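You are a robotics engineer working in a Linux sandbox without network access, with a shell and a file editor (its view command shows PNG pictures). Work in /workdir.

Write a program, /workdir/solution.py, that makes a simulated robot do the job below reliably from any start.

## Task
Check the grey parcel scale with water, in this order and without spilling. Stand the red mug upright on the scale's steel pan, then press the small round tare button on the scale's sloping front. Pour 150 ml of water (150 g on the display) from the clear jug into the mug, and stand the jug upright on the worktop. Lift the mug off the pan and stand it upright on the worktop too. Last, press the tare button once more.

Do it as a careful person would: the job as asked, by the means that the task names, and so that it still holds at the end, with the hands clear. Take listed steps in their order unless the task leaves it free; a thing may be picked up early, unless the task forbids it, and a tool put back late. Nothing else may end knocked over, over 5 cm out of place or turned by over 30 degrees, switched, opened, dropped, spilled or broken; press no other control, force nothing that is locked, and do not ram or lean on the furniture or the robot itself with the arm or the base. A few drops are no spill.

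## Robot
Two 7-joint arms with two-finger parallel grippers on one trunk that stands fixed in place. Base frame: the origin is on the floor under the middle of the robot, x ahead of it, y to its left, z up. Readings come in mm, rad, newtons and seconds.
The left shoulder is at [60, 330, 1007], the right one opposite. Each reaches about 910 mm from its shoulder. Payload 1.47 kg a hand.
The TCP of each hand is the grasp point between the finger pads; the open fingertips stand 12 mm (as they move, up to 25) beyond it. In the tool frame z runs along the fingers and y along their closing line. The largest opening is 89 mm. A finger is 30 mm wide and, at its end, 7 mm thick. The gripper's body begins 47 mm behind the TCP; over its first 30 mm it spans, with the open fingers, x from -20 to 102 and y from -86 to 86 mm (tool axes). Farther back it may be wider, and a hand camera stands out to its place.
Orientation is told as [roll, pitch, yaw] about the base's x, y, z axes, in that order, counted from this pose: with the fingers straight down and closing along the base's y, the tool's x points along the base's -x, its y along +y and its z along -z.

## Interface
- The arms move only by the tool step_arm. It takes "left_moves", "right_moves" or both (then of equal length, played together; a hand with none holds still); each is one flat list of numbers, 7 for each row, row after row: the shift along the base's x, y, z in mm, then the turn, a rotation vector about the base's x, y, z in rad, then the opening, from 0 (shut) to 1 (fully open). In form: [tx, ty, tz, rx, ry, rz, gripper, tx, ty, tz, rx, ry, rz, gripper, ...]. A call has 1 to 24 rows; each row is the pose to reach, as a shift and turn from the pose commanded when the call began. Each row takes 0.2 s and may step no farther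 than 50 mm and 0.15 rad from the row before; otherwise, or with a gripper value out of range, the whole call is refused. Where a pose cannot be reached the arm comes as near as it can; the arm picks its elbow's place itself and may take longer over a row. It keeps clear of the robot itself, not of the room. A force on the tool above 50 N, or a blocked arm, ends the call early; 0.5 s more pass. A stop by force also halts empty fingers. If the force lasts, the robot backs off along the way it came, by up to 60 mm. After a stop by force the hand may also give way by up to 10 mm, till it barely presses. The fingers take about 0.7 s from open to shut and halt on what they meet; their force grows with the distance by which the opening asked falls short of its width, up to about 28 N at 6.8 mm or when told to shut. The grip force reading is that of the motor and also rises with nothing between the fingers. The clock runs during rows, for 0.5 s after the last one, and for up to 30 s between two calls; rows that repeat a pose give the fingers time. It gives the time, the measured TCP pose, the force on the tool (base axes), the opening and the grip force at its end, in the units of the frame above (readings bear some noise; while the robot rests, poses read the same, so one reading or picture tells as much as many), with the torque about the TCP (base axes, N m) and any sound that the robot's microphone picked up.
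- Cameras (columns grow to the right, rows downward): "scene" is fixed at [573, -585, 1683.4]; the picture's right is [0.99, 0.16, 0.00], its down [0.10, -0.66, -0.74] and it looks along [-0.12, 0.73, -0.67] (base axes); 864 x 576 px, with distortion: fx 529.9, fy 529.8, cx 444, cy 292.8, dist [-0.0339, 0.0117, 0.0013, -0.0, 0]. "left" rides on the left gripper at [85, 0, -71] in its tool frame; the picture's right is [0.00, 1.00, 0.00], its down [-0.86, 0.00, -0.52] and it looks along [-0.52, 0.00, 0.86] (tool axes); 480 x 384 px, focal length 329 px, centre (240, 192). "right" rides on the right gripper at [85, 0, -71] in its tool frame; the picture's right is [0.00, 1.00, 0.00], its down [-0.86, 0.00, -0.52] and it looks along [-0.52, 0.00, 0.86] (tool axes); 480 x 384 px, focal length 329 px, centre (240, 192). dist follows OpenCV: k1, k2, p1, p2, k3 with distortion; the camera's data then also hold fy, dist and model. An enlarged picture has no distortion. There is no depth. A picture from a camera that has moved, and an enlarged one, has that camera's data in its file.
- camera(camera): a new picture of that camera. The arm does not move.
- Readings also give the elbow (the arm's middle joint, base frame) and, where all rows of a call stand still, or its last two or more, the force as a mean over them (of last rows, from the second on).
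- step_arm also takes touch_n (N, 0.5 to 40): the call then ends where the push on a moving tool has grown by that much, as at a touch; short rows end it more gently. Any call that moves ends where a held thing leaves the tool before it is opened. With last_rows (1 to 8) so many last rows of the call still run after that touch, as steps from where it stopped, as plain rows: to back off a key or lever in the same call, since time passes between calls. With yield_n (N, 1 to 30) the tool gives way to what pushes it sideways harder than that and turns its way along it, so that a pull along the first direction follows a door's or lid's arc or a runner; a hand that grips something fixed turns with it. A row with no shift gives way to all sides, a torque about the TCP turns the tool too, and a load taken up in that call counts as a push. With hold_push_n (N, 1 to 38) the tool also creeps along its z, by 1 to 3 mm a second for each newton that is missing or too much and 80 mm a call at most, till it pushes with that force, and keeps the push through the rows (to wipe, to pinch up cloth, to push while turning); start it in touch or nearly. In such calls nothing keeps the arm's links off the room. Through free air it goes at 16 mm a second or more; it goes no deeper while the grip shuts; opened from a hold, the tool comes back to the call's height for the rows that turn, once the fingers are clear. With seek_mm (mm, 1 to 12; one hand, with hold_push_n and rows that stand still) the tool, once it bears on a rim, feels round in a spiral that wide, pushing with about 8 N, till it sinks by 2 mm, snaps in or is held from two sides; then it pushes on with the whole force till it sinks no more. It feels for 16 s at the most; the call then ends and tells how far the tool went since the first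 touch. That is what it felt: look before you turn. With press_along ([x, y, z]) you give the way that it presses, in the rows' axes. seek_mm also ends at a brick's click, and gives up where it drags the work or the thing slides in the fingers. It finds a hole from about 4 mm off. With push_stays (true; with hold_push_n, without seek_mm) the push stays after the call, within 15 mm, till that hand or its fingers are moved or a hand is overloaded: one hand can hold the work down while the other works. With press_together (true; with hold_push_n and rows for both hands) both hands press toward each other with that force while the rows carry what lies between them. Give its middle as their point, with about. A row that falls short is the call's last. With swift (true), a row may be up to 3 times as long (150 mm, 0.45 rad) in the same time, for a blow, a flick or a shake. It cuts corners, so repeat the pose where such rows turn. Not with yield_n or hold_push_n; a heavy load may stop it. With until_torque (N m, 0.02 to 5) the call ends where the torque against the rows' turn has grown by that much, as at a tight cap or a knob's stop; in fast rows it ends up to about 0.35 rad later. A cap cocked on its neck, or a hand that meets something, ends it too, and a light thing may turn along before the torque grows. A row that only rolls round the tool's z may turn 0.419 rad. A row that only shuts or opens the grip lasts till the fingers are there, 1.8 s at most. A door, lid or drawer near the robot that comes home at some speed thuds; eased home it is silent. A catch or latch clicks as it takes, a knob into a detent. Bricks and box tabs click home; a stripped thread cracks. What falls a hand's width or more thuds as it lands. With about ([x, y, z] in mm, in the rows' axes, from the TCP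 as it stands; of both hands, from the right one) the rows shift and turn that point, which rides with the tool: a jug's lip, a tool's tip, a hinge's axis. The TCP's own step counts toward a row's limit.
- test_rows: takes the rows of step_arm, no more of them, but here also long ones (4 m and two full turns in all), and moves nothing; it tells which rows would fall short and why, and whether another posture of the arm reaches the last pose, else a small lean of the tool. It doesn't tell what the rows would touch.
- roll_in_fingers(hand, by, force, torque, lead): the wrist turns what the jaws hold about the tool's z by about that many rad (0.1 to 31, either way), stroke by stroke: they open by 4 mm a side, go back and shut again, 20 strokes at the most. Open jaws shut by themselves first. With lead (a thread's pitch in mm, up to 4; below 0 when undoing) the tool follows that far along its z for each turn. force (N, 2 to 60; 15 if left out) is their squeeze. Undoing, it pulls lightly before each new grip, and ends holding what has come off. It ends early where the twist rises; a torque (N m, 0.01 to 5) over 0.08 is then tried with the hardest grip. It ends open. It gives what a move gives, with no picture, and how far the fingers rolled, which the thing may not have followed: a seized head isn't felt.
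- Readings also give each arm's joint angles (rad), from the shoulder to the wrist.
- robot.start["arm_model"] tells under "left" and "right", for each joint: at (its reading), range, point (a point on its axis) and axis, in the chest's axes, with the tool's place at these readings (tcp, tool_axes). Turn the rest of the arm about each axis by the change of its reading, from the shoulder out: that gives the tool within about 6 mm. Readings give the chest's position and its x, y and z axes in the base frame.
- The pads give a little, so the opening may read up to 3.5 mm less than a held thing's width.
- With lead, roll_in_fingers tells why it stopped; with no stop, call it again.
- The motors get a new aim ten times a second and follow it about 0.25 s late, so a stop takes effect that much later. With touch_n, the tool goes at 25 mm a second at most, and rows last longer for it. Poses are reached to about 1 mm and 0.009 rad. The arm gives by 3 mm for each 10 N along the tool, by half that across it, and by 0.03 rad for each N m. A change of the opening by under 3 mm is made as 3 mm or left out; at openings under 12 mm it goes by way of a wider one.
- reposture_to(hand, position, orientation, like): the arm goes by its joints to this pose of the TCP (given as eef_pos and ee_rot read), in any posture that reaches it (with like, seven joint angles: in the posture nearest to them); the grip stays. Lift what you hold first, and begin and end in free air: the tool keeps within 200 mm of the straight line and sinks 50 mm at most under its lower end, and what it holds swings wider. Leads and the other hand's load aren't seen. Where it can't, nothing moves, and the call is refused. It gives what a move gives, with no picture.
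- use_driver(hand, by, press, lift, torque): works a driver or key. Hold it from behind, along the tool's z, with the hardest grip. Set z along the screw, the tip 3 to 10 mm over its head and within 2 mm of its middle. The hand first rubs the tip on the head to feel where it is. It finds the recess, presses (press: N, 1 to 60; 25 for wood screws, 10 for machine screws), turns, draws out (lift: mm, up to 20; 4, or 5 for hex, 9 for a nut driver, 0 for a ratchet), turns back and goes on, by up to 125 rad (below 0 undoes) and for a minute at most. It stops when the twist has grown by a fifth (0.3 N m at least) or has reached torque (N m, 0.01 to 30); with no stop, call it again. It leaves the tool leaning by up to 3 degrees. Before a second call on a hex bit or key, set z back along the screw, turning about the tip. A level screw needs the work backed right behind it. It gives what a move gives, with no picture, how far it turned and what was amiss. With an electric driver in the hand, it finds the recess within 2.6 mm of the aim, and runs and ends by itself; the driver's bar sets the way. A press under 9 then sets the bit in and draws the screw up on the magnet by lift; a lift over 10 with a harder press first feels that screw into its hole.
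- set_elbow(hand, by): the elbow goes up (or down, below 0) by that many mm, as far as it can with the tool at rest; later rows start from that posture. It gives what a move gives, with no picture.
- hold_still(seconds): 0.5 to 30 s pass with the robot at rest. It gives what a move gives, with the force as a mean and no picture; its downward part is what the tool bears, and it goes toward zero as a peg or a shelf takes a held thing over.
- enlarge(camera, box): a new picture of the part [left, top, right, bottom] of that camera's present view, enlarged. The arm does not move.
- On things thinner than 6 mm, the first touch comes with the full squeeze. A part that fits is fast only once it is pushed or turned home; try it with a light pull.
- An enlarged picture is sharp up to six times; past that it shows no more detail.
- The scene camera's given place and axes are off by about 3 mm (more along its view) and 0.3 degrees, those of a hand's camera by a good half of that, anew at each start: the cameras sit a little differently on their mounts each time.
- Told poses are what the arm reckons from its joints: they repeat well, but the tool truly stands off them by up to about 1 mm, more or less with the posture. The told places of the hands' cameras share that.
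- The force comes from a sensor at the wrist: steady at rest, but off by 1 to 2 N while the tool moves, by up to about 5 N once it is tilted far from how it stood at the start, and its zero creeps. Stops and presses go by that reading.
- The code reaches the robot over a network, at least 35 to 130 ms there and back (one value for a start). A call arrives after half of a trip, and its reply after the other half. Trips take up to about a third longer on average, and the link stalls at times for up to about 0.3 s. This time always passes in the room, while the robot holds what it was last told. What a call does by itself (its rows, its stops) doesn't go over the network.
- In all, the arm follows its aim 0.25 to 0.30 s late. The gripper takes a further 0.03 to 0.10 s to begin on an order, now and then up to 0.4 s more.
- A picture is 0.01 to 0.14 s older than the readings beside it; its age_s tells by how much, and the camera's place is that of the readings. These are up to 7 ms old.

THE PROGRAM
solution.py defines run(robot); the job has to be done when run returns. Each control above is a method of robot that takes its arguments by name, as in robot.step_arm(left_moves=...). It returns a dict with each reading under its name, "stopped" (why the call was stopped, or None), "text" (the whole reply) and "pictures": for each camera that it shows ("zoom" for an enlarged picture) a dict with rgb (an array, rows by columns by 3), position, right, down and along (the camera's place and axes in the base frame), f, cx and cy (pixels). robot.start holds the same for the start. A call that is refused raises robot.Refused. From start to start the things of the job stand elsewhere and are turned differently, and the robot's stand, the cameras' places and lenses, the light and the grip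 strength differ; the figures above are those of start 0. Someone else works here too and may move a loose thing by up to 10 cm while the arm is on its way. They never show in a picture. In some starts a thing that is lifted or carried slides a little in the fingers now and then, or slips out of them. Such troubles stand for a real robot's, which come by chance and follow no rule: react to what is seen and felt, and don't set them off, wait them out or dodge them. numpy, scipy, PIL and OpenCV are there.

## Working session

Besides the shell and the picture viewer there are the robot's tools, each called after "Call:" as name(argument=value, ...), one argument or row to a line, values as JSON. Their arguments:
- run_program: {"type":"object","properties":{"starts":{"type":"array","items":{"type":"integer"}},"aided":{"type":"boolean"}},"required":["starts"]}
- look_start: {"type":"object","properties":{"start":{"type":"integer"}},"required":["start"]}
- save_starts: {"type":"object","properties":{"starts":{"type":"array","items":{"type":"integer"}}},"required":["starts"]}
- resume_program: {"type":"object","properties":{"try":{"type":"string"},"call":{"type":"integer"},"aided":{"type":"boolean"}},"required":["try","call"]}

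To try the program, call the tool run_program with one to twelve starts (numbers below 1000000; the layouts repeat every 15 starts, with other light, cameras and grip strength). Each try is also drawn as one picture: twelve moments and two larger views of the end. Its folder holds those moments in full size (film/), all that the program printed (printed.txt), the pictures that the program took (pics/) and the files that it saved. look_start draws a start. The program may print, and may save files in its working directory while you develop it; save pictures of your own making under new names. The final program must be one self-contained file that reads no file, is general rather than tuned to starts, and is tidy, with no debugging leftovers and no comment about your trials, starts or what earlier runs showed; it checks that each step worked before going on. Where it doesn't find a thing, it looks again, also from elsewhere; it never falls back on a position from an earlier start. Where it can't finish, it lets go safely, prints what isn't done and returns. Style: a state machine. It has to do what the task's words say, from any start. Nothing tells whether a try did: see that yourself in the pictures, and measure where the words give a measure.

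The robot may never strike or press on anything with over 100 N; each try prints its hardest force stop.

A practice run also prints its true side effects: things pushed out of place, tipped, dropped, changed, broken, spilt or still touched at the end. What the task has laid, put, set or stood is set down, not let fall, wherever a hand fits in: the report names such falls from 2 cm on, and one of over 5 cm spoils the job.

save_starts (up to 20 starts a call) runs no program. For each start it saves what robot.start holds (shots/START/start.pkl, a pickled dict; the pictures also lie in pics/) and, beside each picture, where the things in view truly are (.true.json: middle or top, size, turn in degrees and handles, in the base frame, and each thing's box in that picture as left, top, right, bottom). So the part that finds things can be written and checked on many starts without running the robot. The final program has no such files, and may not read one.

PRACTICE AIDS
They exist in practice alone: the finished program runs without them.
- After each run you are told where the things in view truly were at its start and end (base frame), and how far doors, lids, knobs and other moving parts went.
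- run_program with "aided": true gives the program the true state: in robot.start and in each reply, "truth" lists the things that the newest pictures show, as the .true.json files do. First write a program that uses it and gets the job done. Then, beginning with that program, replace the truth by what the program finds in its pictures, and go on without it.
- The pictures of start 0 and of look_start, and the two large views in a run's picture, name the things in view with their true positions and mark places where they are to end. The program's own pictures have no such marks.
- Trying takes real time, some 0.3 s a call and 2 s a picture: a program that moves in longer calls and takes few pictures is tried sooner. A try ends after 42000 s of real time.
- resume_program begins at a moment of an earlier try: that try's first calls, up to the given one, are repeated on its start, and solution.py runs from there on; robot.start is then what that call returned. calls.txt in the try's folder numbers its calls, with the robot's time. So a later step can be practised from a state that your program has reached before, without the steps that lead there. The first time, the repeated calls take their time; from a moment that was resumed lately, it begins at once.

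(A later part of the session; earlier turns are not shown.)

```bash
cd /workdir && cat src/a_head.py src/b_geom.py src/c_arm.py
```

```text
"""Check a parcel scale with 150 g of water, using two arms.

Lengths are in mm and poses are 4x4 matrices in the robot's base frame. The frames of the things:
  scale  origin in the middle of the pan's top, x to its right, y to its back, z up
  mug    origin in the middle of its foot, x toward the handle, z up
  jug    origin in the middle of its foot, x toward the handle (the spout is at -x), z up
"""
import collections
import contextlib
import itertools
import re

import cv2
import numpy as np
from scipy.spatial.transform import Rotation

TARGET_GRAMS = 150

# The things' own measures.
PAN_HEIGHT = 105                                  # of the pan's top over the worktop
PAN_CORNERS = np.array([[x, y, -3.0] for x, y in ((-159, -114), (159, -114), (159, 116), (-159, 116))])
BUTTON = np.array([60, -164.5, -39.0])            # middle of the tare button's face
SLOPE = np.array([0, -0.51, 0.86])                # normal of the scale's sloping front
WINDOW = np.array([0, 125, 277.0])                # middle of the display's window
MUG_HEIGHT, MUG_RADIUS = 95, 39
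MUG_MIDDLE = np.array([0, 0, MUG_HEIGHT / 2])
JUG_HEIGHT, JUG_RADIUS, JUG_FOOT_RADIUS = 209, 49, 50
LIP = np.array([-61, 0, 209.0])                   # where the water leaves the spout
HANDLE_BAR = np.array([104, 0, 136.0])            # where the fingers take the jug's handle


class Trouble(Exception):
    """A step did not work; the state machine decides how to go on."""


class NoWay(Trouble):
    """An arm can't get where it should; nothing has been touched."""


# ---------------------------------------------------------------- geometry

X, Y, Z = np.eye(3)
FINGERS_DOWN = np.diag([-1.0, 1.0, -1.0])
HANDS = ("left", "right")
CAMERAS = ("scene", *HANDS)


def other(hand):
    return HANDS[hand == "left"]


def unit(v):
    v = np.asarray(v, float)
    return v / np.linalg.norm(v, axis=-1, keepdims=True)


def pose(R=np.eye(3), p=(0, 0, 0)):
    T = np.eye(4)
    T[:3, :3], T[:3, 3] = R, p
    return T


def shift(*p):
    return pose(p=np.ravel(p))


def rotation(vector):
    return cv2.Rodrigues(np.asarray(vector, float))[0]


def turn(axis, degrees, about=(0, 0, 0)):
    R = rotation(unit(axis) * np.radians(degrees))
    return pose(R, np.asarray(about, float) - R @ np.asarray(about, float))


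def standing(p, heading):
    """The pose of an upright thing."""
    return shift(p) @ turn(Z, heading)


def facing(z, x, p):
    """The pose at p whose z axis is z and whose x axis is as near to x as can be."""
    z = unit(z)
    x = unit(x - z * np.dot(x, z))
    return pose(np.column_stack([x, np.cross(z, x), z]), p)


def inv(T):
    return pose(T[:3, :3].T, -T[:3, :3].T @ T[:3, 3])


def apply(T, points):
    """Points (k, 3) or a point, carried by a pose or by a stack of poses."""
    points = np.asarray(points, float)
    if points.ndim == 1:
        return T[..., :3, :3] @ points + T[..., :3, 3]
    return points @ np.swapaxes(T[..., :3, :3], -1, -2) + T[..., None, :3, 3]


def bearing(v):
    return float(np.degrees(np.arctan2(v[1], v[0])))


def heading_of(T):
    """Where a thing's x axis would point if the thing were righted about its y axis."""
    return bearing(T[:3, 1]) - 90


def lean_of(T):
    return float(np.degrees(np.arccos(np.clip(T[2, 2], -1, 1))))


def has_fallen(T):
    return lean_of(T) > 10


def wrap(degrees):
    return (degrees + 180) % 360 - 180


def step_between(A, B):
    """Shift and rotation vector from pose A to pose B."""
    return B[:3, 3] - A[:3, 3], cv2.Rodrigues(B[:3, :3] @ A[:3, :3].T)[0].ravel()


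def line(A, B, n):
    """n poses on the straight way from A (left out) to B."""
    d, w = step_between(A, B)
    return [pose(rotation(w * k / n) @ A[:3, :3], A[:3, 3] + d * k / n) for k in range(1, n + 1)]


def arc(radius, height, degrees):
    a = np.radians(degrees)
    return np.column_stack([radius * np.cos(a), radius * np.sin(a), np.full(len(a), height)])


def circle(radius, height, n):
    return arc(radius, height, np.arange(n) * 360 / n)


# ---------------------------------------------------------------- arms and the room around them

FULL_OPENING = 89
CAMERA_MOUNT = facing([-0.5175, 0, 0.8557], Y, [85, 0, -71])
# Balls (x, y, z, radius) that cover the hand in the tool's frame, and the held things in theirs.
HAND_BALLS = np.array([[0, 0, -250, 55], [0, 0, -200, 50], [0, 0, -155, 48], [0, 22, -115, 44], [0, -22, -115, 44],
                       [0, 30, -80, 34], [0, -30, -80, 34], [85, 0, -74, 25], [58, 0, -100, 22], [-45, 0, -125, 30]],
                      float)
BALLS = {
    "mug": np.array([[*p, 20] for h in (19, 77) for p in circle(24, h, 6)] + [[60, 0, 55, 24]], float),
    "jug": np.array([[*p, 25] for r, h in ((38, 23), (38, 70), (32, 125), (30, 188)) for p in circle(r, h, 8)]
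                    + [[-52, 0, 202, 12], [90, 0, 160, 26], [90, 0, 100, 26]], float)}


def finger_balls(opening):
    shut = np.array([[0, side * y, z, radius] for side in (1, -1)
                     for y, z, radius in ((2, 2, 16), (6, -22, 18), (22, -52, 22))], float)
    return shut + np.asarray(opening)[..., None, None] / 2 * np.sign(shut) * [0, 1, 0, 0]


def carry_balls(T, balls):
    centres = apply(T, balls[..., :3])
    return np.concatenate([centres, np.broadcast_to(balls[..., 3:], centres.shape[:-1] + (1,))], -1)


class Arm:
    """Kinematics of one arm; every method works on a batch of postures."""

    def __init__(self, start, hand):
        model = start["arm_model"][hand]
        chest = pose(np.array(start["chest axes"]).T, start["chest position"])
        self.reference = np.array(model["at"])
        self.low, self.high = np.array(model["range"]).T
        self.points = apply(chest, model["point"])
        self.axes = unit(np.array(model["axis"]) @ chest[:3, :3].T)
        self.crosses = np.array([np.cross(np.eye(3), a) for a in self.axes])
        self.tool = chest @ facing(model["tool_axes"][2], np.array(model["tool_axes"][0]), model["tcp"])
        self.shoulder = self.points[0]
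        self.mirror = np.sign(self.axes[0, 2])
        self.column = np.array([[*(self.shoulder - depth * Z), 75] for depth in (0, 100, 200)])

    def forward(self, q):
        """Tool poses, joint points and joint axes."""
        angle = (np.atleast_2d(q) - self.reference)[..., None, None]
        turns = np.eye(3) + np.sin(angle) * self.crosses + (1 - np.cos(angle)) * (self.crosses @ self.crosses)
        n = len(angle)
        points, axes = np.empty((n, 7, 3)), np.empty((n, 7, 3))
        R, p = np.broadcast_to(np.eye(3), (n, 3, 3)), self.shoulder
        for i in range(7):
            p = p + R @ (self.points[i] - self.points[max(i - 1, 0)])
            points[:, i], axes[:, i] = p, R @ self.axes[i]
            R = R @ turns[:, i]
        T = np.tile(np.eye(4), (n, 1, 1))
        T[:, :3, :3], T[:, :3, 3] = R @ self.tool[:3, :3], p + R @ (self.tool[:3, 3] - self.points[6])
        return T, points, axes

    def solve(self, goal, q, rounds):
        """The postures that reach the goal poses with the least change from q, and how far they miss."""
        reach = 300.0
        for k in range(rounds + 1):
            T, points, axes = self.forward(q)
            D = goal[..., :3, :3] @ np.swapaxes(T[:, :3, :3], 1, 2)
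            sine = (D[:, [2, 0, 1], [1, 2, 0]] - D[:, [1, 2, 0], [2, 0, 1]]) / 2
            size = np.linalg.norm(sine, axis=1) + 1e-12
            angle = np.arctan2(size, (np.trace(D, axis1=1, axis2=2) - 1) / 2)
            miss = np.hstack([(goal[..., :3, 3] - T[:, :3, 3]) / reach, sine * (angle / size)[:, None]])
            if k == rounds:
                return q, np.linalg.norm(miss, axis=1) * reach
            Jt = np.concatenate([np.cross(axes, T[:, None, :3, 3] - points) / reach, axes], 2)
            dq = (Jt @ np.linalg.solve(np.swapaxes(Jt, 1, 2) @ Jt + 1e-3 * np.eye(6), miss[..., None]))[..., 0]
            dq *= np.minimum(1, 0.5 / (np.abs(dq).max(1, keepdims=True) + 1e-9))
            q = np.clip(q + dq, self.low, self.high)

    def track(self, poses, q):
        """The postures that the arm takes when it follows the poses from the posture q."""
        postures = [np.atleast_2d(q)]
        for T in poses:
            postures.append(self.solve(T, postures[-1], 5)[0])
        return np.vstack(postures[1:])

    def seeds(self, goal, n, rng):
        """Postures with the elbow up, turned roughly toward the goal."""
        _, points, _ = self.forward(np.array([0, 0, 0, 1.5, 0, 1.5, 0]) * np.ones((1, 7)))
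        swing = wrap(bearing(goal[:3, 3] - self.shoulder) - bearing(points[0, 4] - self.shoulder))
        middle = np.array([np.radians(swing) * self.mirror, 0, 0, 1.6, 0, 1.2, 0])
        spread = np.array([1.0, 0.7, 0.9, 0.7, 1.8, 1.2, 2.6])
        return np.clip(middle + spread * rng.uniform(-1, 1, (n, 7)), self.low, self.high)

    def leeway(self, q):
        """How far (rad) the postures are from a joint's end, or from a stretched elbow."""
        _, points, _ = self.forward(q)
        upper, lower = unit(points[:, 3] - points[:, 1]), unit(points[:, 4] - points[:, 3])
        bend = np.arccos(np.clip((upper * lower).sum(1), -1, 1))
        return np.minimum(np.minimum(q - self.low, self.high - q).min(1), bend - 0.25)

    def balls(self, q):
        """Tool poses, and balls that cover the links from the upper arm to the hand's body."""
        T, points, axes = self.forward(q)
        shoulder, top, elbow, wrist = points[:, 1], points[:, 2], points[:, 3], points[:, 4]
        heel = wrist - axes[:, 4] * ((wrist - elbow) * axes[:, 4]).sum(1, keepdims=True)
        side2, side4, side6 = (self.mirror * axes[:, i] for i in (1, 3, 5))
        links = [(shoulder + 0.35 * (top - shoulder) + 30 * side2, 72), (shoulder + 0.7 * (top - shoulder), 58),
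                 (elbow + 35 * side4, 66), (elbow - 55 * side4, 66)]
        links += [(heel + k * (wrist - heel) + a * side4 + b * side6, r) for k, a, b, r in (
            (0.1, -25, 0, 62), (0.3, 0, 0, 52), (0.5, 0, 0, 50), (0.68, 0, -35, 50), (0.85, 0, -58, 48),
            (1, 0, -58, 52), (1, 0, 10, 56))]
        links = np.stack([np.column_stack([c, np.full(len(c), r)]) for c, r in links], 1)
        return T, np.concatenate([links, carry_balls(T, HAND_BALLS)], 1)


def box_gap(p, low, high):
    d = np.maximum(np.asarray(low) - p, p - np.asarray(high))
    return np.linalg.norm(np.maximum(d, 0), axis=-1) + np.minimum(d.max(-1), 0)


def thing_gap(name, p):
    """Distance of points, given in its own frame, from the mug or the jug."""
    low_radius, top_radius, height, handle_low, handle_high = {
        "mug": (40, 40, 95, (30, -8, 22), (78, 8, 88)),
        "jug": (64, 52, 211, (-64, -13, 50), (112, 13, 195))}[name]
    radius = low_radius + (top_radius - low_radius) * np.clip(p[..., 2] / height, 0, 1)
    d = np.stack([np.hypot(p[..., 0], p[..., 1]) - radius, np.abs(p[..., 2] - height / 2) - height / 2], -1)
    body = np.linalg.norm(np.maximum(d, 0), axis=-1) + np.minimum(d.max(-1), 0)
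    return np.minimum(body, box_gap(p, handle_low, handle_high))


def ball_gap(a, b):
    """The least gap between each set of balls in a (n, k, 4) and the balls b (m, 4) or (n, m, 4)."""
    square = ((a[..., :3] ** 2).sum(-1)[..., None] + (b[..., :3] ** 2).sum(-1)[..., None, :]
              - 2 * a[..., :3] @ np.swapaxes(b[..., :3], -1, -2))
    return (np.sqrt(np.maximum(square, 0)) - a[..., 3, None] - b[..., None, :, 3]).min((-1, -2))


class Room:
    """What an arm has to keep clear of: the scale, the worktop, the wall, loose things and the other arm.

    All that lies ahead of the robot and under the height unseen counts as taken, while things are yet to be found.
    """

    FAR = 3000
    # Boxes in the scale's frame. Whatever stands beside the scale is given room up to the pan's height.
    BOXES = {"display": ((-92, 120, 212), (92, 170, 320)), "post": ((-20, 125, -110), (20, 170, 220)),
             "wall": ((-FAR, 165, -FAR), (FAR, FAR, FAR)), "beside": ((165, -160, -FAR), (FAR, FAR, 10)),
             "doorway": ((-FAR, 20, -FAR), (-380, FAR, FAR))}

    def __init__(self, scale, worktop, unseen, things, robot_balls):
        self.scale, self.worktop, self.unseen = scale, worktop, unseen
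        self.things, self.robot_balls = dict(things), robot_balls

    def gap(self, balls, skip=(), near=()):
        """The least gap of each set of balls (n, k, 4). The things named in near may be approached closely."""
        p = balls[..., :3]
        gaps = {"pole": np.hypot(p[..., 0] + 50, p[..., 1]) - 50}
        if self.unseen is not None:
            gaps["unseen"] = box_gap(p, (250, -self.FAR, -self.FAR), (self.FAR, self.FAR, self.unseen))
        if self.scale is not None:
            s = apply(inv(self.scale), p)
            gaps["worktop"] = p[..., 2] - self.worktop
            gaps["scale"] = np.maximum(box_gap(s, (-162, -203, -120), (162, 165, 0)), (s - BUTTON) @ SLOPE)
            gaps.update({name: box_gap(s, *box) for name, box in self.BOXES.items()})
        gaps.update({name: thing_gap(name, apply(inv(T), p)) for name, T in self.things.items()})
        least = np.min([g + 25 * (name in near) for name, g in gaps.items() if name not in skip], 0)
        return np.minimum((least - balls[..., 3]).min(-1), ball_gap(balls, self.robot_balls))

    def arm_gap(self, arm, q, opening, load=None, touches=()):
        """The least gap of an arm in the postures q, with its fingers and its load (name, pose in the tool)."""
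        T, body = arm.balls(q)
        carried = (load[0],) if load else ()
        own_root = np.concatenate([np.broadcast_to(arm.column, (len(T), 3, 4)), body[:, :4]], 1)
        tips = carry_balls(T, finger_balls(opening))
        gaps = [self.gap(body, skip=carried, near=touches),
                ball_gap(np.concatenate([body[:, 10:], tips], 1), own_root) + 40]
        if load:
            balls = carry_balls(T @ load[1], BALLS[load[0]])
            tips = np.concatenate([tips, balls], 1)
            gaps.append(ball_gap(balls, np.concatenate([own_root, body[:, 4:11]], 1)))
        gaps.append(self.gap(tips, skip=(*carried, *touches)))
        return np.min(gaps, 0)


# ---------------------------------------------------------------- planning

LEAST_GAP = 12
LEAST_LEEWAY = 0.12


class Leg:
    """A stretch of tool poses, what the hand carries on it and what it means to touch."""

    def __init__(self, poses, load=None, touches=(), opening=FULL_OPENING):
        self.poses, self.load, self.touches, self.opening = poses, load, touches, opening


class Way:
    """One way of doing a step: named legs, a cost, and whatever the step wants to remember about it."""

    def __init__(self, legs, cost=0.0, **facts):
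        self.legs, self.cost = legs, cost
        self.hand, self.posture, self.opening = None, None, FULL_OPENING
        self.__dict__.update(facts)


def entry_postures(arm, room, ways, now, rng):
    """For each way, a few different postures that reach its first pose."""
    groups = {}
    for i, way in enumerate(ways):
        groups.setdefault(next(iter(way.legs.values())).poses[0].round(3).tobytes(), []).append(i)
    first = [next(iter(ways[members[0]].legs.values())) for members in groups.values()]
    tries = int(np.clip(2400 // len(first), 10, 60))
    seeds = np.vstack([np.vstack([now, arm.seeds(leg.poses[0], tries - 1, rng)]) for leg in first])
    q, miss = arm.solve(np.repeat([leg.poses[0] for leg in first], tries, 0), seeds, 22)
    leeway = arm.leeway(q)
    elbow = arm.forward(q)[1][:, 3, 2] - arm.shoulder[2]
    good = (miss < 1) & (leeway > LEAST_LEEWAY) & (elbow > 60)
    good &= room.arm_gap(arm, q, np.repeat([leg.opening for leg in first], tries), touches=first[0].touches) > LEAST_GAP
    merit = np.minimum(leeway, 0.7) + elbow / 500
    owners, postures = [], []
    for g, members in enumerate(groups.values()):
        kept = []
        for k in sorted(np.flatnonzero(good[g * tries:(g + 1) * tries]) + g * tries, key=lambda k: -merit[k]):
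            if len(kept) < 8 and all(np.abs(q[k] - q[j]).max() > 0.45 for j in kept):
                kept.append(k)
        for i, k in itertools.product(members, kept):
            owners.append(i)
            postures.append(q[k])
    return np.array(owners, int), np.reshape(postures, (-1, 7))


def rank_ways(arm, hand, room, ways, now, stay=False, caution=1.0):
    """The ways that the arm can follow, best first. With stay, they begin in the posture now."""
    if stay:
        owners, entry = np.arange(len(ways)), np.tile(now, (len(ways), 1))
    elif ways:
        owners, entry = entry_postures(arm, room, ways, now, np.random.default_rng(0))
    if not ways or not len(owners):
        return []
    q = entry
    gap, leeway = np.full(len(q), 60.0), np.full(len(q), 0.6)
    for name, like in ways[0].legs.items():
        poses = np.array([way.legs[name].poses for way in ways])
        loads = like.load and np.array([way.legs[name].load[1] for way in ways])
        openings = np.array([way.legs[name].opening for way in ways])
        for k in range(poses.shape[1]):
            q, miss = arm.solve(poses[owners, k], q, 4)
            load = like.load and (like.load[0], loads[owners])
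            gap = np.minimum(gap, room.arm_gap(arm, q, openings[owners], load, like.touches))
            leeway = np.minimum(leeway, arm.leeway(q))
            alive = (miss < 2) & (gap > caution * LEAST_GAP) & (leeway > caution * LEAST_LEEWAY)
            owners, entry, q, gap, leeway = (a[alive] for a in (owners, entry, q, gap, leeway))
            if not len(owners):
                return []
    cost = np.array([way.cost for way in ways])[owners] + 0.08 * np.abs(entry - now).sum(1)
    cost += 3 * (1 - gap / 60) ** 2 + 4 * (1 - leeway / 0.6) ** 2
    ranked = {}
    for k in np.argsort(cost):
        if owners[k] not in ranked:
            facts = {**ways[owners[k]].__dict__, "cost": cost[k], "hand": hand, "posture": entry[k],
                     "plain_cost": ways[owners[k]].cost}
            ranked[owners[k]] = Way(**facts)
    return list(ranked.values())


def joint_route(arm, room, start, goal, opening):
    """Postures that lead from start to goal through free air, joined by straight lines in joint space."""
    def free(a, b):
        a, b = np.broadcast_arrays(np.atleast_2d(a), np.atleast_2d(b))
        k = np.linspace(0, 1, int(np.abs(b - a).max() / 0.09) + 3)[:, None, None]
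        q = a + k * (b - a)
        gap = room.arm_gap(arm, q.reshape(-1, 7), opening).reshape(len(k), -1)
        moved_off = 40 * np.abs(b - a).max(1) * np.minimum(k[..., 0], 1 - k[..., 0])
        return (gap >= np.minimum(30, np.minimum(gap[0], gap[-1]) - 3 + moved_off)).all(0)

    if free(start, goal)[0]:
        return [goal]
    rng = np.random.default_rng(0)
    from_start, to_goal = [], []
    for spread in (0.3, 0.5, 0.7, 1.0, 1.3):
        q = start + rng.uniform(0, 1, (240, 1)) * (goal - start) + rng.normal(0, spread, (240, 7))
        q = np.clip(q, arm.low + 0.15, arm.high - 0.15)
        q = q[(room.arm_gap(arm, q, opening) > 45) & (arm.leeway(q) > 0.1)]
        q = q[np.argsort(np.linalg.norm(q - start, axis=1) + np.linalg.norm(q - goal, axis=1))][:60]
        if not len(q):
            continue
        first, second = free(start, q), free(q, goal)
        if (first & second).any():
            return [q[first & second][0], goal]
        from_start += list(q[first][:6])
        to_goal += list(q[second][:6])
        for a in from_start if to_goal else ():
            joined = free(a, np.array(to_goal))
            if joined.any():
                return [a, to_goal[np.argmax(joined)], goal]
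    return None
```

```bash
cd /workdir && cat src/e_rig.py src/f_view.py src/g_display.py src/h_fit.py
```

```text
# ---------------------------------------------------------------- the robot

OUT_OF_REACH = "out of reach"


class Rig:
    """The robot's controls in terms of poses; it keeps the last readings and the poses last commanded."""

    def __init__(self, robot):
        self.robot, self.reading = robot, robot.start
        self.arms = {hand: Arm(robot.start, hand) for hand in HANDS}
        self.aim = {hand: self.tool(hand) for hand in HANDS}
        self.opening = {hand: FULL_OPENING for hand in HANDS}

    def read(self, hand, name):
        return np.array(self.reading[f"{hand}_{name}"], float)

    def tool(self, hand):
        R = Rotation.from_euler("xyz", self.read(hand, "ee_rot")).as_matrix()
        return pose(R @ FINGERS_DOWN, self.read(hand, "eef_pos"))

    def joints(self, hand):
        return self.read(hand, "joint angles")

    def width(self, hand):
        return float(self.read(hand, "gripper_width"))

    def balls(self, hand):
        T, body = self.arms[hand].balls(self.joints(hand))
        return np.vstack([self.arms[hand].column, body[0], carry_balls(T[0], finger_balls(self.width(hand)))])

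    def wait(self, seconds):
        self.reading = self.robot.hold_still(seconds=seconds)

    def photograph(self, camera, box=None):
        reply = self.robot.enlarge(camera=camera, box=box) if box else self.robot.camera(camera=camera)
        self.reading = {**self.reading, **reply}
        return reply["pictures"]["zoom" if box else camera]

    def borne(self, hand):
        """The downward force on the resting tool."""
        self.wait(0.5)
        return -self.read(hand, "contact_force")[2]

    def step(self, hand, poses, **options):
        """One call with a row for each pose. Tells why the arm stopped early, if it did."""
        rows = [[*np.concatenate(step_between(self.aim[hand], T)), self.opening[hand] / FULL_OPENING] for T in poses]
        try:
            self.reading = self.robot.step_arm(**{f"{hand}_moves": np.ravel(rows).tolist()}, **options)
        except self.robot.Refused as refusal:
            raise Trouble(f"a move of the {hand} arm was refused: {refusal}") from refusal
        stopped = self.reading["stopped"] or (OUT_OF_REACH if OUT_OF_REACH in self.reading["text"] else None)
        self.aim[hand] = self.tool(hand) if stopped else poses[-1]
        return stopped

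    def follow(self, hand, poses, mm=35.0, degrees=6.0, **options):
        """Goes through the poses at up to mm and degrees a row, starting and ending softly."""
        if not len(poses):
            return None
        poses = [self.aim[hand], *poses]
        steps = [step_between(a, b) for a, b in zip(poses, poses[1:])]
        lengths = [max(np.linalg.norm(d) / mm, np.degrees(np.linalg.norm(w)) / degrees, 1e-6) for d, w in steps]
        marks = np.concatenate([[0], np.cumsum(lengths)])

        def at(mark):
            i = min(np.searchsorted(marks, mark, side="right"), len(steps)) - 1
            (d, w), k = steps[i], (mark - marks[i]) / lengths[i]
            return pose(rotation(k * w) @ poses[i][:3, :3], poses[i][:3, 3] + k * d)

        ends = np.linspace(0, marks[-1], int(marks[-1] / 21) + 2)
        for begin, end in zip(ends, ends[1:]):
            n = int(end - begin) + 3 if end - begin > 1 else 1
            pace = np.cumsum(np.minimum(np.minimum(np.arange(n), np.arange(n)[::-1]) + 1, 3) ** 0.6)
            stopped = self.step(hand, [at(begin + (end - begin) * k) for k in pace / pace[-1]], **options)
            if stopped:
                return stopped
        return None

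    def move(self, hand, poses, **options):
        """Like follow, where nothing should stop the arm."""
        stopped = self.follow(hand, poses, **options)
        if stopped:
            raise Trouble(f"the {hand} arm stopped: {stopped}")

    def grip(self, hand, opening):
        if opening != self.opening[hand]:
            self.opening[hand] = opening
            self.step(hand, [self.aim[hand]])

    def go_to_posture(self, hand, room, goal, will_do):
        """Takes an empty hand through free air to the posture goal, or to one near it of which will_do holds.

        Rows of poses leave the elbow to the robot, so they are used as far as they keep the arm near to its route.
        """
        arm, opening = self.arms[hand], self.width(hand)
        route = joint_route(arm, room, self.joints(hand), goal, opening)
        if route is None:
            raise NoWay(f"no free way for the {hand} arm")
        corners = [self.joints(hand), *route]
        ends = [q for a, b in zip(corners, corners[1:]) for q in np.linspace(a, b, int(np.abs(b - a).max() / 0.9) + 2)[1:]]
        for k, end in enumerate(ends):
            rest = [self.joints(hand), *ends[k:]]
            wanted = np.vstack([np.linspace(a, b, 11)[1:] for a, b in zip(rest, rest[1:])])
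            poses, balls = arm.balls(wanted)
            reached = arm.track(poses, rest[0])
            reached_poses, reached_balls = arm.balls(reached)
            gap = room.arm_gap(arm, reached, opening)
            safe = ((gap > np.minimum(25, room.arm_gap(arm, wanted, opening) - 5)) & (arm.leeway(reached) > 0.03)
                    & (np.abs(reached_poses - poses).max((1, 2)) < 1))
            if safe.all() and will_do(reached[-1]):
                self.move(hand, list(poses), mm=45, degrees=7.5)
                return
            on_route = safe[:10].all() and np.abs(reached_balls - balls)[:10].max() < 20 and k < len(ends) - 1
            if on_route or not self.reposture(hand, end):
                if not safe[:10].all():
                    raise NoWay(f"the {hand} arm can't change its posture")
                self.move(hand, list(poses[:10]), mm=45, degrees=7.5)

    def reposture(self, hand, q):
        """Moves by the joints, for the changes that rows of poses don't bring about. Tells whether the robot did."""
        T = self.arms[hand].forward(q)[0][0]
        angles = Rotation.from_matrix(T[:3, :3] @ FINGERS_DOWN).as_euler("xyz")
        try:
            self.reading = self.robot.reposture_to(hand=hand, position=T[:3, 3].tolist(), orientation=angles.tolist(),
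                                                   like=q.tolist())
        except self.robot.Refused:
            return False
        self.aim[hand] = self.tool(hand) if self.reading["stopped"] else T
        if self.reading["stopped"]:
            raise Trouble(f"the {hand} arm stopped: {self.reading['stopped']}")
        return True


# ---------------------------------------------------------------- pictures

class View:
    """A picture, its camera's place and lens, and the balls of the robot that may stand in its way."""

    def __init__(self, picture, camera=None, blinds=np.zeros((0, 4))):
        self.camera, self.rgb, self.blinds = camera, picture["rgb"], blinds
        self.place = pose(np.column_stack([picture["right"], picture["down"], picture["along"]]), picture["position"])
        self.focal = np.array([picture["f"], picture.get("fy", picture["f"])])
        self.centre = np.array([picture["cx"], picture["cy"]])
        self.distortion = picture.get("dist")
        self.size = np.array(self.rgb.shape[1::-1])
        self.layers = {}

    @property
    def eye(self):
        return self.place[:3, 3]

    def project(self, points):
        """Pixels of points in the base frame; what lies behind the camera lands far outside the picture."""
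        p = (points - self.eye) @ self.place[:3, :3]
        xy = np.where(p[..., 2:] > 20, np.clip(p[..., :2] / np.maximum(p[..., 2:], 20), -2, 2), -2)
        if self.distortion is not None:
            k1, k2, p1, p2, k3 = self.distortion
            r2 = (xy ** 2).sum(-1, keepdims=True)
            xy = xy * (1 + r2 * (k1 + r2 * (k2 + r2 * k3)) + 2 * (xy @ [p2, p1])[..., None]) + r2 * [p2, p1]
        return xy * self.focal + self.centre

    def ray(self, pixel):
        xy = (np.asarray(pixel, float) - self.centre) / self.focal
        if self.distortion is not None:
            xy = cv2.undistortPoints(xy.reshape(1, 1, 2), np.eye(3), np.asarray(self.distortion)).ravel()
        return unit(self.place[:3, :3] @ [*xy, 1])

    def pixels_per_mm(self, point):
        return self.focal[0] / max((point - self.eye) @ self.place[:3, 2], 20)

    def contains(self, pixels, margin=0):
        return np.all((pixels > margin) & (pixels < self.size - margin), -1)

    def sees(self, points, spare=0):
        """Which of the points lie in the picture, with no part of the robot before them."""
        rays, centres = points - self.eye, self.blinds[:, :3] - self.eye
        along = np.clip(rays @ centres.T / (rays ** 2).sum(1, keepdims=True), 0, 1)
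        passing = np.linalg.norm(along[..., None] * rays[:, None] - centres, axis=-1)
        return self.contains(self.project(points), 3) & np.all(passing > self.blinds[:, 3] + spare, 1)

    def layer(self, kind, blur=0):
        """One measure of the picture's colours, blurred by about that many pixels."""
        blur = blur and 1.4 ** round(np.log(blur) / np.log(1.4))
        if (kind, blur) not in self.layers:
            r, g, b = np.moveaxis(self.rgb.astype(np.float32), -1, 0)
            if blur:
                layer = cv2.GaussianBlur(self.layer(kind), (0, 0), blur)
            elif kind == "brightness":
                layer = np.log((r + g + b) / 3 + 25)
            elif kind == "warmth":
                layer = (r - g) / (r + g + 30)
            elif kind == "redness":
                layer = np.clip(((r - np.maximum(g, b)) / (r + 12) - 0.42) / 0.16, 0, 1)
            else:
                layer = g if kind == "green" else np.log(g + 20)
            self.layers[kind, blur] = layer
        return self.layers[kind, blur]

    def sample(self, kind, pixels, blur=0):
        grid = (pixels - 0.5).astype(np.float32).reshape(-1, pixels.shape[-2], 2)
        values = cv2.remap(self.layer(kind, blur), grid, None, cv2.INTER_LINEAR, borderMode=cv2.BORDER_REPLICATE)
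        return values.reshape(pixels.shape[:-1])

    def flatten(self, kind, origin, across, down, half_size, step):
        """A layer as it would look from square in front of the plane through origin."""
        u, v = (np.arange(-half, half + step / 2, step) for half in half_size)
        return self.sample(kind, self.project(origin + u[None, :, None] * across + v[:, None, None] * down))


# ---------------------------------------------------------------- reading the display

GLYPH_NAMES = "0123456789g"
GLYPH_ART = (
    "  +###+  |  .###   |  +###+  |  ++##+  |    +##+ | ####### |  .###+. |.+#++#++.| .+###+. |  +##+.  | .+##+++.",
    " +#####+ | +####   | ####### | +###### |   .###+ |.####### | +###### |+#######+| ###+### | ######+ | ###+###+",
    " ##. .## |+#+###   |.##. .##.|.##. .##.|   +###+ |.##      | ##+ .#+.|   ...##.|.##. .##.|.##. +## |.##.  ##+",
    ".##   ##.|.. +##   |...   ##.|...   ##.|  .#++#+ |.##      |.##      |     +#+ |.##   ##.|+##   ##.|.##   +#+",
    "+##   ##+|   +##   |     .##.|     +## | .## +#+ |.##+##+. |+#+.+++  |    .##  | ##+ +## |+##   ##+|+##   +#+",
    "+##   ##+|   +##   |    .##+ |   +###. | +#. +#+ |.#######.|+######+ |    ##.  | .#####. |.##. .##+|.##   ##+",
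    "+##   ##+|   +##   |   +##+  |   +###+ |.#+  ##+ |.++. .##+|+##. .##.|   .##   | ##++### | +######+|.##. .##+",
    "+##   ##+|   +##   |  +##+   |     .##+|##...##+.|      +#+|+##   ##+|   ##+   |+##   ##+|  +++.+#+| +######+",
    ".##   ##.|   +##   | +##.    |.+.   ##+|#########| ..   +#+|.##   ##+|  .##.   |+#+   +#+|      ##.|  .++.+#+",
    " ##. .## |   +##   |.##+     |+##. .##+|+++++###+|+##. .##+| ##+ .##.|  +##    |+##   ##+|.+#. +## | .+.  ##.",
    " +#####+ |+#######+|+#######+| #######.|     +#+ |.####### | +###### |  +#+    |.###+###.| ######+ | +##++## ",
    "  +###.  |+#######+|+#######+|  +###+. |     +#+ | .+###+  |  .+##+  |  +#+    | .+###+. | .+###.  |  +###+  ",
)
GLYPHS = np.array([[" .+#".index(c) for row in GLYPH_ART for c in row.split("|")[k]] for k in range(len(GLYPH_NAMES))])
GLYPHS = unit(GLYPHS - GLYPHS.mean(1, keepdims=True))


def glyphs_in(lit, step):
    """The signs in a mask of lit pixels (step mm each), as (sign, middle's column, middle's row) in mm."""
    found = []
    for x, y, width, height, area in cv2.connectedComponentsWithStats(lit.astype(np.uint8))[2][1:]:
        if 2 < height * step < 7 and 4 < width * step < 19 and area > 0.7 * width * height:
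            found.append(("-", (x + width / 2) * step, (y + height / 2) * step))
        if not 14 < height * step < 28 or width > 3.3 * height:
            continue
        joined = max(1, round(width / height / 0.77))
        for middle in x + width * (np.arange(joined) + 0.5) / joined:
            cell = cv2.getRectSubPix(lit.astype(np.float32), (round(0.75 * height), int(height)),
                                     (middle - 0.5, y + height / 2 - 0.5))
            cell = cv2.resize(cell, (9, 12), interpolation=cv2.INTER_AREA).ravel()
            likeness = GLYPHS @ unit(cell - cell.mean() + 1e-6)
            second, best = np.sort(likeness)[-2:]
            sure = best > 0.72 and best - second > 0.03
            found.append((GLYPH_NAMES[likeness.argmax()] if sure else "?", middle * step, (y + height / 2) * step))
    return found


def read_display(view, scale):
    """The grams on the display, or None."""
    step = 0.4
    face = view.flatten("green", apply(scale, WINDOW), scale[:3, 0], -scale[:3, 2], (85, 36), step)
    for threshold in (175, 205, 145, 230, 115):
        signs = glyphs_in(face > threshold, step)
        for _, column, row in (sign for sign in signs if sign[0] == "g"):
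            before = sorted((u, sign) for sign, u, v in signs if -85 < u - column < -10 and -11 < v - row < 4)
            text = "".join(sign for _, sign in before)
            spacing = np.diff([u for u, _ in before] + [column])
            if re.fullmatch(r"0|-?[1-9]\d*", text) and spacing[-1] < 31 and np.all(spacing[:-1] < 22):
                return int(text)
    return None


# ---------------------------------------------------------------- fitting models to pictures

# What a picture shows across a curve: the layer, and how well its values left of, on and right of the curve agree.
SIGNS = {
    "edge": ("brightness", lambda left, on, right: np.tanh(np.ptp([left, on, right], axis=0) / 0.2)),
    "dark line": ("brightness", lambda left, on, right: np.tanh(np.maximum(np.minimum(left, right) - on, -0.02) / 0.1)),
    "dark at left": ("brightness", lambda left, on, right: np.tanh((right - left) / 0.25)),
    "white at left": ("log green", lambda left, on, right: np.tanh((left - right) / 0.3)),
    "red at left": ("redness", lambda left, on, right: left - right),
    "red rim at right": ("warmth", lambda left, on, right: np.tanh((np.maximum(on, right) - left - 0.02) / 0.12)),
}
FREE = np.inf
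Curve = collections.namedtuple("Curve", "points sign weight", defaults=(1.0,))
Fit = collections.namedtuple("Fit", "pose score share")


def stroke(a, b, n):
    return np.linspace(a, b, n + 2)[1:-1]


def agreement(views, model, mean, candidates, reach, hide=True):
    """How well (up to 1) the pictures show the model at each of the candidate poses, and what share of it they see.

    model(eye) gives the curves for an eye in the thing's frame. They are chosen for the pose mean, and felt for
    reach mm to either side. With hide, what the robot covers there doesn't count.
    """
    total, seen, whole = np.zeros(len(candidates)), 0.0, 1e-6
    for view in views:
        for points, sign, weight in model(apply(inv(mean), view.eye)):
            layer, measure = SIGNS[sign]
            placed = apply(mean, points)
            weights = weight * (view.sees(placed, spare=-5) if hide else np.ones(len(points)))
            along = np.gradient(view.project(placed), axis=0)
            width = max(reach * view.pixels_per_mm(placed.mean(0)), 1.3)
            left = width * unit(along[:, ::-1] * [1, -1] + 1e-9)
            pixels = view.project(apply(candidates, points))
            values = measure(*(view.sample(layer, pixels + k * left, width / 2.5) for k in (1, 0, -1)))
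            total = total + (values * view.contains(pixels, 2)) @ weights
            seen, whole = seen + weights.sum(), whole + np.sum(weight * np.ones(len(points)))
    return total / max(seen, 0.2 * whole), seen / whole


def variants(start, frame, offsets):
    """The pose start, shifted (mm) along and turned (degrees) about the axes of frame by each row of offsets."""
    moves = np.tile(np.eye(4), (len(offsets), 1, 1))
    moves[:, :3, :3], moves[:, :3, 3] = Rotation.from_rotvec(offsets[:, 3:], degrees=True).as_matrix(), offsets[:, :3]
    return frame @ moves @ inv(frame) @ start


def scatter(views, model, start, frame, extent, count, reach, keep, mark):
    """The best of many offsets within the extent, such that the thing's point mark lies in different places."""
    offsets = np.random.default_rng(0).uniform(-1, 1, (count, 6)) * extent
    candidates = variants(start, frame, offsets)
    scores, marks = agreement(views, model, start, candidates, reach, hide=False)[0], apply(candidates, mark)
    kept = []
    for _ in range(keep):
        kept.append(scores.argmax())
        scores[np.linalg.norm(marks - marks[kept[-1]], axis=1) < 3 * reach] = -FREE
    return offsets[kept]


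def settle(views, model, start, frame, spread, reaches, slack=FREE, offset=np.zeros(6)):
    """The pose near start that agrees best, by a cross-entropy search. slack tells how far it may be expected to lie."""
    rng, shape = np.random.default_rng(0), np.diag(np.square(spread, dtype=float))
    # One picture tells least about the place along its line of sight.
    sight = unit(apply(inv(frame), views[0].eye))
    shape[:3, :3] += np.outer(sight, sight) * (spread[2] / max(abs(sight[2]), 0.5)) ** 2
    shape[2, 2] -= spread[2] ** 2 - min(spread[0], spread[2]) ** 2 / 4
    for reach in reaches:
        offsets = np.vstack([offset, rng.multivariate_normal(offset, shape, 120)])
        candidates = variants(start, frame, offsets)
        scores = agreement(views, model, candidates[0], candidates, reach)[0] - 0.01 * ((offsets / slack) ** 2).sum(1)
        best = offsets[np.argsort(-scores)[:14]]
        offset, shape = best.mean(0), 0.7 * np.cov(best.T) + 0.3 * shape
    found = variants(start, frame, offset[None])
    score, share = agreement(views, model, found[0], found, reaches[-1])
    return Fit(found[0], score[0], share)


def narrowing(first, last, rounds):
    return np.geomspace(first, last, rounds)


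def best_fit(fits, least_score, least_share=0.3):
    fits = [fit for fit in fits if fit.score >= least_score and fit.share >= least_share]
    return max(fits, key=lambda fit: fit.score * min(fit.share + 0.4, 1), default=None)
```

```bash
cd /workdir && cat src/i_jug.py src/j_mug.py src/j_scale.py src/k_eyes.py
```

```text
# ---------------------------------------------------------------- finding the jug

SPOUT_ANGLES = np.concatenate([np.arange(-180, -36, 9.0), np.arange(-36, 36, 4.0), np.arange(36, 180, 9.0)])
JUG_RIM = np.array([apply(turn(Z, a), [-JUG_RADIUS - 12.6 * np.exp(-(a / 20) ** 2), 0, JUG_HEIGHT]) for a in SPOUT_ANGLES])
SPOUT = JUG_RIM[np.abs(SPOUT_ANGLES) < 30]
MOUTH = np.array([0, 0, JUG_HEIGHT])


def jug_ring(eye):
    return [Curve(circle(JUG_RADIUS, JUG_HEIGHT, 28), "dark line")]


def jug_rim(eye):
    return [Curve(JUG_RIM, "dark line")]


def jug_spout(eye):
    return [Curve(SPOUT, "dark line")]


def find_jug(view, guess, reach=130, slack=5):
    """The pose of the jug, by the dark line of its rim, within reach mm of the guess and slack of its ground; or None."""
    fits, views, limits = [], [view], [FREE, FREE, slack, 1, 1, FREE]
    tries = min(reach ** 2 // 3, 30000)
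    for offset in scatter(views, jug_ring, guess, guess, [reach, reach, 0, 0, 0, 0], tries, 5, reach // 30, MOUTH):
        ring = settle(views, jug_ring, guess, guess, [2, 2, 2, 0, 0, 0], narrowing(5, 3, 3), limits, offset)
        turned = variants(ring.pose, ring.pose, np.outer(np.arange(0, 360, 4), [0, 0, 0, 0, 0, 1]))
        jug = max(turned, key=lambda T: agreement(views, jug_spout, T, T[None], 3.5, hide=False)[0][0])
        jug = raised(jug, guess[2, 3] - jug[2, 3])
        fit = settle(views, jug_rim, jug, jug, [2, 2, 3, 0, 0, 3], narrowing(4, 2.5, 7), limits)
        if agreement(views, jug_spout, fit.pose, fit.pose[None], 2.5)[0][0] > 0.3:
            fits.append(fit)
    best = best_fit(fits, 0.42)
    return best and best.pose


def squareness(jug, eye):
    """How squarely (up to 1) an eye looks into the jug's mouth. Through the glass, the rim can't be made out."""
    return unit(eye - apply(jug, MOUTH)) @ jug[:3, 2]


def find_held_jug(view, guess):
    """The pose of the jug in the fingers, which it may have sagged and slid in; or None."""
    frame, views = guess @ shift(HANDLE_BAR), [view]
    fits = [settle(views, jug_rim, guess, frame, [1, 2, 2, 1.2, 1.2, 1.2], narrowing(4, 2.2, 9), [2, 6, 5, 5, 5, 5], offset)
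            for offset in scatter(views, jug_rim, guess, frame, [3, 12, 10, 8, 8, 8], 3000, 4, 3, LIP)]
    best = best_fit(fits, 0.56, 0.5)
    return best and best.pose




# ---------------------------------------------------------------- finding the mug

MUG_HANDLE = np.array([[x, 0, z] for x, z in ((46, 78), (52, 83), (60, 82), (68, 75), (73, 62), (71, 47), (64, 33),
                                              (54, 23), (46, 18))], float)


def middle_height(tilt):
    """How high the middle of a tilted mug is over the ground."""
    return MUG_MIDDLE[2] * abs(np.cos(np.radians(tilt))) + MUG_RADIUS * np.sin(np.radians(tilt))


def mug_body(eye):
    """The white mouth in its red rim, and the outline of as much of the red wall as the eye sees."""
    curves, out = [], np.hypot(*eye[:2])
    mouth_seen = (eye[2] - MUG_HEIGHT) / np.linalg.norm(eye - MUG_HEIGHT * Z)
    if mouth_seen > 0.05:
        curves += [Curve(circle(MUG_RADIUS - 1, MUG_HEIGHT, 28), sign, weight * min(mouth_seen / 0.3, 1))
                   for sign, weight in (("red rim at right", 1), ("white at left", 0.4))]
    if out > MUG_RADIUS:
        near, half = bearing(eye), np.degrees(np.arccos(MUG_RADIUS / out))
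        across = np.linspace(-0.8, 0.8, 9) * half
        outline = [apply(turn(Z, near + k * half), stroke([MUG_RADIUS, 0, a], [MUG_RADIUS, 0, b], 7))
                   for k, a, b in ((1, 0, MUG_HEIGHT), (-1, MUG_HEIGHT, 0))]
        outline += [arc(MUG_RADIUS - 1.5, 3, near + across if eye[2] > 0 else near + 180 - across),
                    arc(MUG_RADIUS - 1, MUG_HEIGHT, near - across)]
        weight = min(3 * (out - MUG_RADIUS) / np.linalg.norm(eye - MUG_MIDDLE), 1)
        curves += [Curve(points, "red at left", weight) for points in outline]
    return curves


def with_handle(view, fit, guess):
    """The fit, turned about the mug's axis till the handle lies on red. What the body hides or backs doesn't count."""
    body, middle = fit.pose, apply(fit.pose, MUG_MIDDLE)
    turned = variants(body, body, np.outer(np.arange(0, 360, 4), [0, 0, 0, 0, 0, 1]))
    points = apply(turned, MUG_HANDLE)
    rays = points[..., None, :] + np.linspace(-130, 130, 27)[:, None] * unit(points - view.eye)[..., None, :]
    rays = apply(inv(body), rays) - MUG_MIDDLE
    in_body = (np.hypot(rays[..., 0], rays[..., 1]) < MUG_RADIUS + 3) & (np.abs(rays[..., 2]) < MUG_MIDDLE[2] + 3)
    counted = ~in_body.any(-1) & view.sees(points.reshape(-1, 3), spare=-8).reshape(points.shape[:2])
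    red, around = (view.sample("redness", view.project(points), mm * view.pixels_per_mm(middle)) for mm in (1.5, 9))
    score = (counted * (red - np.maximum(around, 0.25))).mean(1)
    score -= points[..., 2].min(1) < middle[2] - middle_height(lean_of(body))
    if guess is not None:
        unmoved = np.linalg.norm(body[:3, 3] - guess[:3, 3]) < 12
        score += (0.08 if unmoved else 0.02) * turned[:, :3, 0] @ guess[:3, 0]
    score = (np.roll(score, 1) + score + np.roll(score, -1)) / 3
    return Fit(turned[score.argmax()], fit.score + 0.2 * score.max(), fit.share)


def red_patches(view):
    """The rays through the middles of the largest red patches."""
    red = cv2.morphologyEx((view.layer("redness") > 0.5).astype(np.uint8), cv2.MORPH_CLOSE, np.ones((5, 5)))
    hulls = [cv2.convexHull(c) for c in cv2.findContours(red, cv2.RETR_EXTERNAL, cv2.CHAIN_APPROX_SIMPLE)[0]]
    hulls = sorted((hull for hull in hulls if cv2.contourArea(hull) > 100), key=cv2.contourArea)
    return [view.ray(cv2.minAreaRect(hull)[0]) for hull in hulls[-3:]]


def fit_mug(view, start, slack, reach=50):
    """The mug's body within reach mm of the pose start and about slack mm of its height.

    A fallen mug may point elsewhere than the start does, and one that leans on something may have any tilt.
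    """
    fallen, leaning = has_fallen(start), has_fallen(start) and abs(lean_of(start) - 90) > 5
    frame, slack = standing(apply(start, MUG_MIDDLE), bearing(start[:3, 2])), slack + 6 * leaning
    extent = [reach, reach, 0, 0, 15 * leaning, 15 * fallen]
    offset = scatter([view], mug_body, start, frame, extent, reach ** 2 // 3, 5, 1, MUG_MIDDLE)[0]
    return settle([view], mug_body, start, frame, [4, 4, slack, 0, 8 * leaning, 8 * fallen], narrowing(5, 1.5, 10),
                  [FREE, FREE, slack, 1, FREE, FREE], offset)


def find_mug(view, grounds, slack=4, guess=None):
    """The pose of the mug on one of the grounds (heights, known within slack mm), or None.

    With a guess at its pose, it is also looked for lying and leaning.
    """
    def starts(tilt, azimuths):
        for ray, ground, azimuth in itertools.product(red_patches(view), grounds, azimuths):
            middle = view.eye + ray * (ground + middle_height(tilt) + 5 - view.eye[2]) / min(ray[2], -0.1) - 5 * Z
            yield standing(middle, azimuth) @ turn(Y, tilt) @ shift(-MUG_MIDDLE)

    fits = [fit_mug(view, start, slack) for start in starts(0, [0])]
    if guess is not None:
        fits += [fit_mug(view, guess, slack, reach) for reach in (20, 110)]
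        for tilt in (90, 50):
            if not best_fit(fits, 0.7 if has_fallen(guess) else 0.55):
                fits += [fit_mug(view, start, slack) for start in starts(tilt, range(0, 360, 30))]
    fits = [fit for fit in fits if fit.score > 0.36 and not has_fallen(fit.pose)
            or fit.score > 0.55 and fit.share > 0.6 and lean_of(fit.pose) > 25]
    best = best_fit([with_handle(view, fit, guess) for fit in fits], 0)
    return best and best.pose




# ---------------------------------------------------------------- finding the scale and its button

BUTTON_FACE = facing(SLOPE, X, BUTTON)
GLASS = np.array([[x, WINDOW[1], z] for x, z in ((-79, 226), (79, 226), (79, 311), (-79, 311))])


def button_disc(eye):
    return [Curve(apply(BUTTON_FACE, circle(9, -1, 14)), "dark at left", 2.0)]


def scale_edges(eye):
    """The pan's outline, the body's edges that face the eye, the button, and the display's dark glass."""
    edges = [stroke(a, b, 12) for a, b in zip(PAN_CORNERS, np.roll(PAN_CORNERS, 1, 0))]
    edges += [stroke([-149, -200, z], [149, -200, z], 10) for z in (-66, -95) if z == -66 or eye[1] < -250]
    edges += [stroke([x, -200, -66], [x, -118, -18], 5) for x in (-149, 149)]
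    edges += [stroke([x, -200, -95], [x, 0, -95], 7) for x in (-149, 149) if eye[0] / x > 1.3]
    curves = [Curve(points, "edge") for points in edges] + button_disc(eye)
    if unit(eye - WINDOW)[1] < -0.2:
        curves += [Curve(stroke(a, b, 5), "dark at left") for a, b in zip(GLASS, np.roll(GLASS, -1, 0))]
    return curves


def dark_spots(view, middle, half_size, count):
    """The places on the level plane through middle that look most like a dark spot of the button's size."""
    step = 2.0
    flat = cv2.GaussianBlur(view.flatten("brightness", middle, X, Y, (half_size, half_size), step), (0, 0), 3.5 / step)
    around = np.min([np.roll(flat, np.round(p[:2] / step).astype(int), (0, 1)) for p in circle(17, 0, 12)], 0)
    depth = around - flat
    rows, columns = np.nonzero((depth == cv2.dilate(depth, np.ones((11, 11)))) & (depth > 0.02))
    best = np.argsort(-depth[rows, columns])[:count]
    return middle + np.column_stack([columns * step - half_size, rows * step - half_size, 0 * rows])[best]


def fit_scale(view, start, slack):
    """The scale near the pose start; its height is known within about slack mm, and it may lean a little."""
    return settle([view], scale_edges, start, start, [3, 3, slack + 2, 0.4, 1, 1.2], narrowing(7, 2, 14),
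                  [FREE, FREE, slack, 1, 3, FREE])


def find_scale(view, near, slack):
    """The pose of a scale that faces the robot, within reach of the point near and on the same ground; or None."""
    starts = []
    for spot in dark_spots(view, near + (PAN_HEIGHT + BUTTON[2]) * Z, 650, 25):
        square = standing(spot, bearing(spot) - 90) @ shift(-BUTTON)
        turned = variants(square, shift(spot), np.outer(np.arange(-70, 71, 2.5), [0, 0, 0, 0, 0, 1]))
        scores = agreement([view], scale_edges, square, turned, 7, hide=False)[0]
        starts.append((scores.max(), turned[scores.argmax()]))
    starts.sort(key=lambda start: -start[0])
    best = best_fit([fit_scale(view, start, slack) for _, start in starts[:6]], 0.6, 0.5)
    return best and best.pose


def find_button(view, scale):
    """The middle of the button's face, close to where the scale's pose puts it; or None."""
    frame = scale @ BUTTON_FACE
    offset = scatter([view], button_disc, scale, frame, [22, 22, 0, 0, 0, 0], 900, 3, 1, BUTTON)[0]
    fit = settle([view], button_disc, scale, frame, [1.5, 1.5, 0, 0, 0, 0], narrowing(3, 1.2, 5), offset=offset)
    return apply(fit.pose, BUTTON) if best_fit([fit], 0.5, 0.6) else None


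# ---------------------------------------------------------------- the cameras

# The outline of a fully open finger as the hand's camera sees it, in the tool's frame.
FINGER_EDGES = [stroke(a, b, 7) for a, b in (
    ((-14.6, -44.5, -14.5), (-15, -44.5, 9)), ((-12, -44.5, 10.2), (11, -44.5, 10.5)),
    ((12.3, -47, 13.3), (12.3, -53.5, 13.3)), ((12.3, -54.2, 12), (12.3, -54.2, -3)),
    ((12.3, -55.3, -7), (12.3, -54.7, -23)))]


def open_fingers(eye):
    return [Curve(points, "dark at left") for edge in FINGER_EDGES for points in (edge, edge[::-1] * [1, -1, 1])]


def mount_error(picture):
    """How far from their true place a hand's camera sees the open fingers, along the tool's axes."""
    view = View(picture)
    view.place = CAMERA_MOUNT
    fingers = settle([view], open_fingers, pose(), pose(), [2.5, 2.5, 2.5, 0, 0, 0], narrowing(3, 0.5, 9))
    return fingers.pose[:3, 3] * (fingers.score > 0.65)


class Eyes:
    """Chooses cameras and takes their pictures, with the cameras' places corrected for how they sit on their mounts."""

    def __init__(self, rig):
        self.rig, self.first = rig, rig.robot.start["pictures"]
        self.mount_errors = {hand: mount_error(self.first[hand]) for hand in HANDS}
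        self.scene_error = np.zeros(3)      # learnt from things that a hand's camera has seen as well

    def wrap_picture(self, camera, picture, blinds=()):
        balls = [self.rig.balls(hand) for hand in HANDS if hand != camera]
        if camera in HANDS:
            balls.append(carry_balls(self.rig.tool(camera), finger_balls(self.rig.width(camera))))
        view = View(picture, camera, np.vstack([*balls, *blinds]))
        error = self.rig.tool(camera)[:3, :3] @ self.mount_errors[camera] if camera in HANDS else self.scene_error
        view.place = shift(-error) @ view.place
        return view

    def outlook(self, camera, blinds=()):
        """What a camera would have in view just now; no picture is taken."""
        view = self.wrap_picture(camera, self.first[camera], blinds)
        if camera in HANDS:
            view.place = self.rig.tool(camera) @ CAMERA_MOUNT
        return view

    def picture(self, camera, middle=None, radius=0, blinds=()):
        """A new picture, enlarged on the ball round middle."""
        view = self.outlook(camera)
        part = 1 if middle is None else max(2 * radius * view.pixels_per_mm(middle) / view.size[1], 1 / 6)
        if part > 0.8:
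            return self.wrap_picture(camera, self.rig.photograph(camera), blinds)
        size = np.ceil(view.size * part)
        corner = np.clip(np.round(view.project(middle) - size / 2), 0, view.size - size)
        return self.wrap_picture(camera, self.rig.photograph(camera, [int(v) for v in (*corner, *(corner + size))]), blinds)

    def pictures(self, points, radius, least=0.4, cameras=CAMERAS, blinds=()):
        """Pictures from the cameras that see enough of the points, best first, each taken only when asked for."""
        middle = points.mean(0)
        shares = {camera: self.outlook(camera, blinds).sees(points, spare=-8).mean() for camera in cameras}
        near = {camera: min(self.outlook(camera).pixels_per_mm(middle), 1.0) for camera in cameras}
        for camera in sorted(cameras, key=lambda c: -shares[c] ** 2 * near[c]):
            if shares[camera] >= least:
                yield self.picture(camera, middle, radius, blinds)

    def grams(self, camera, scale):
        return read_display(self.picture(camera, apply(scale, WINDOW), 65), scale)
```

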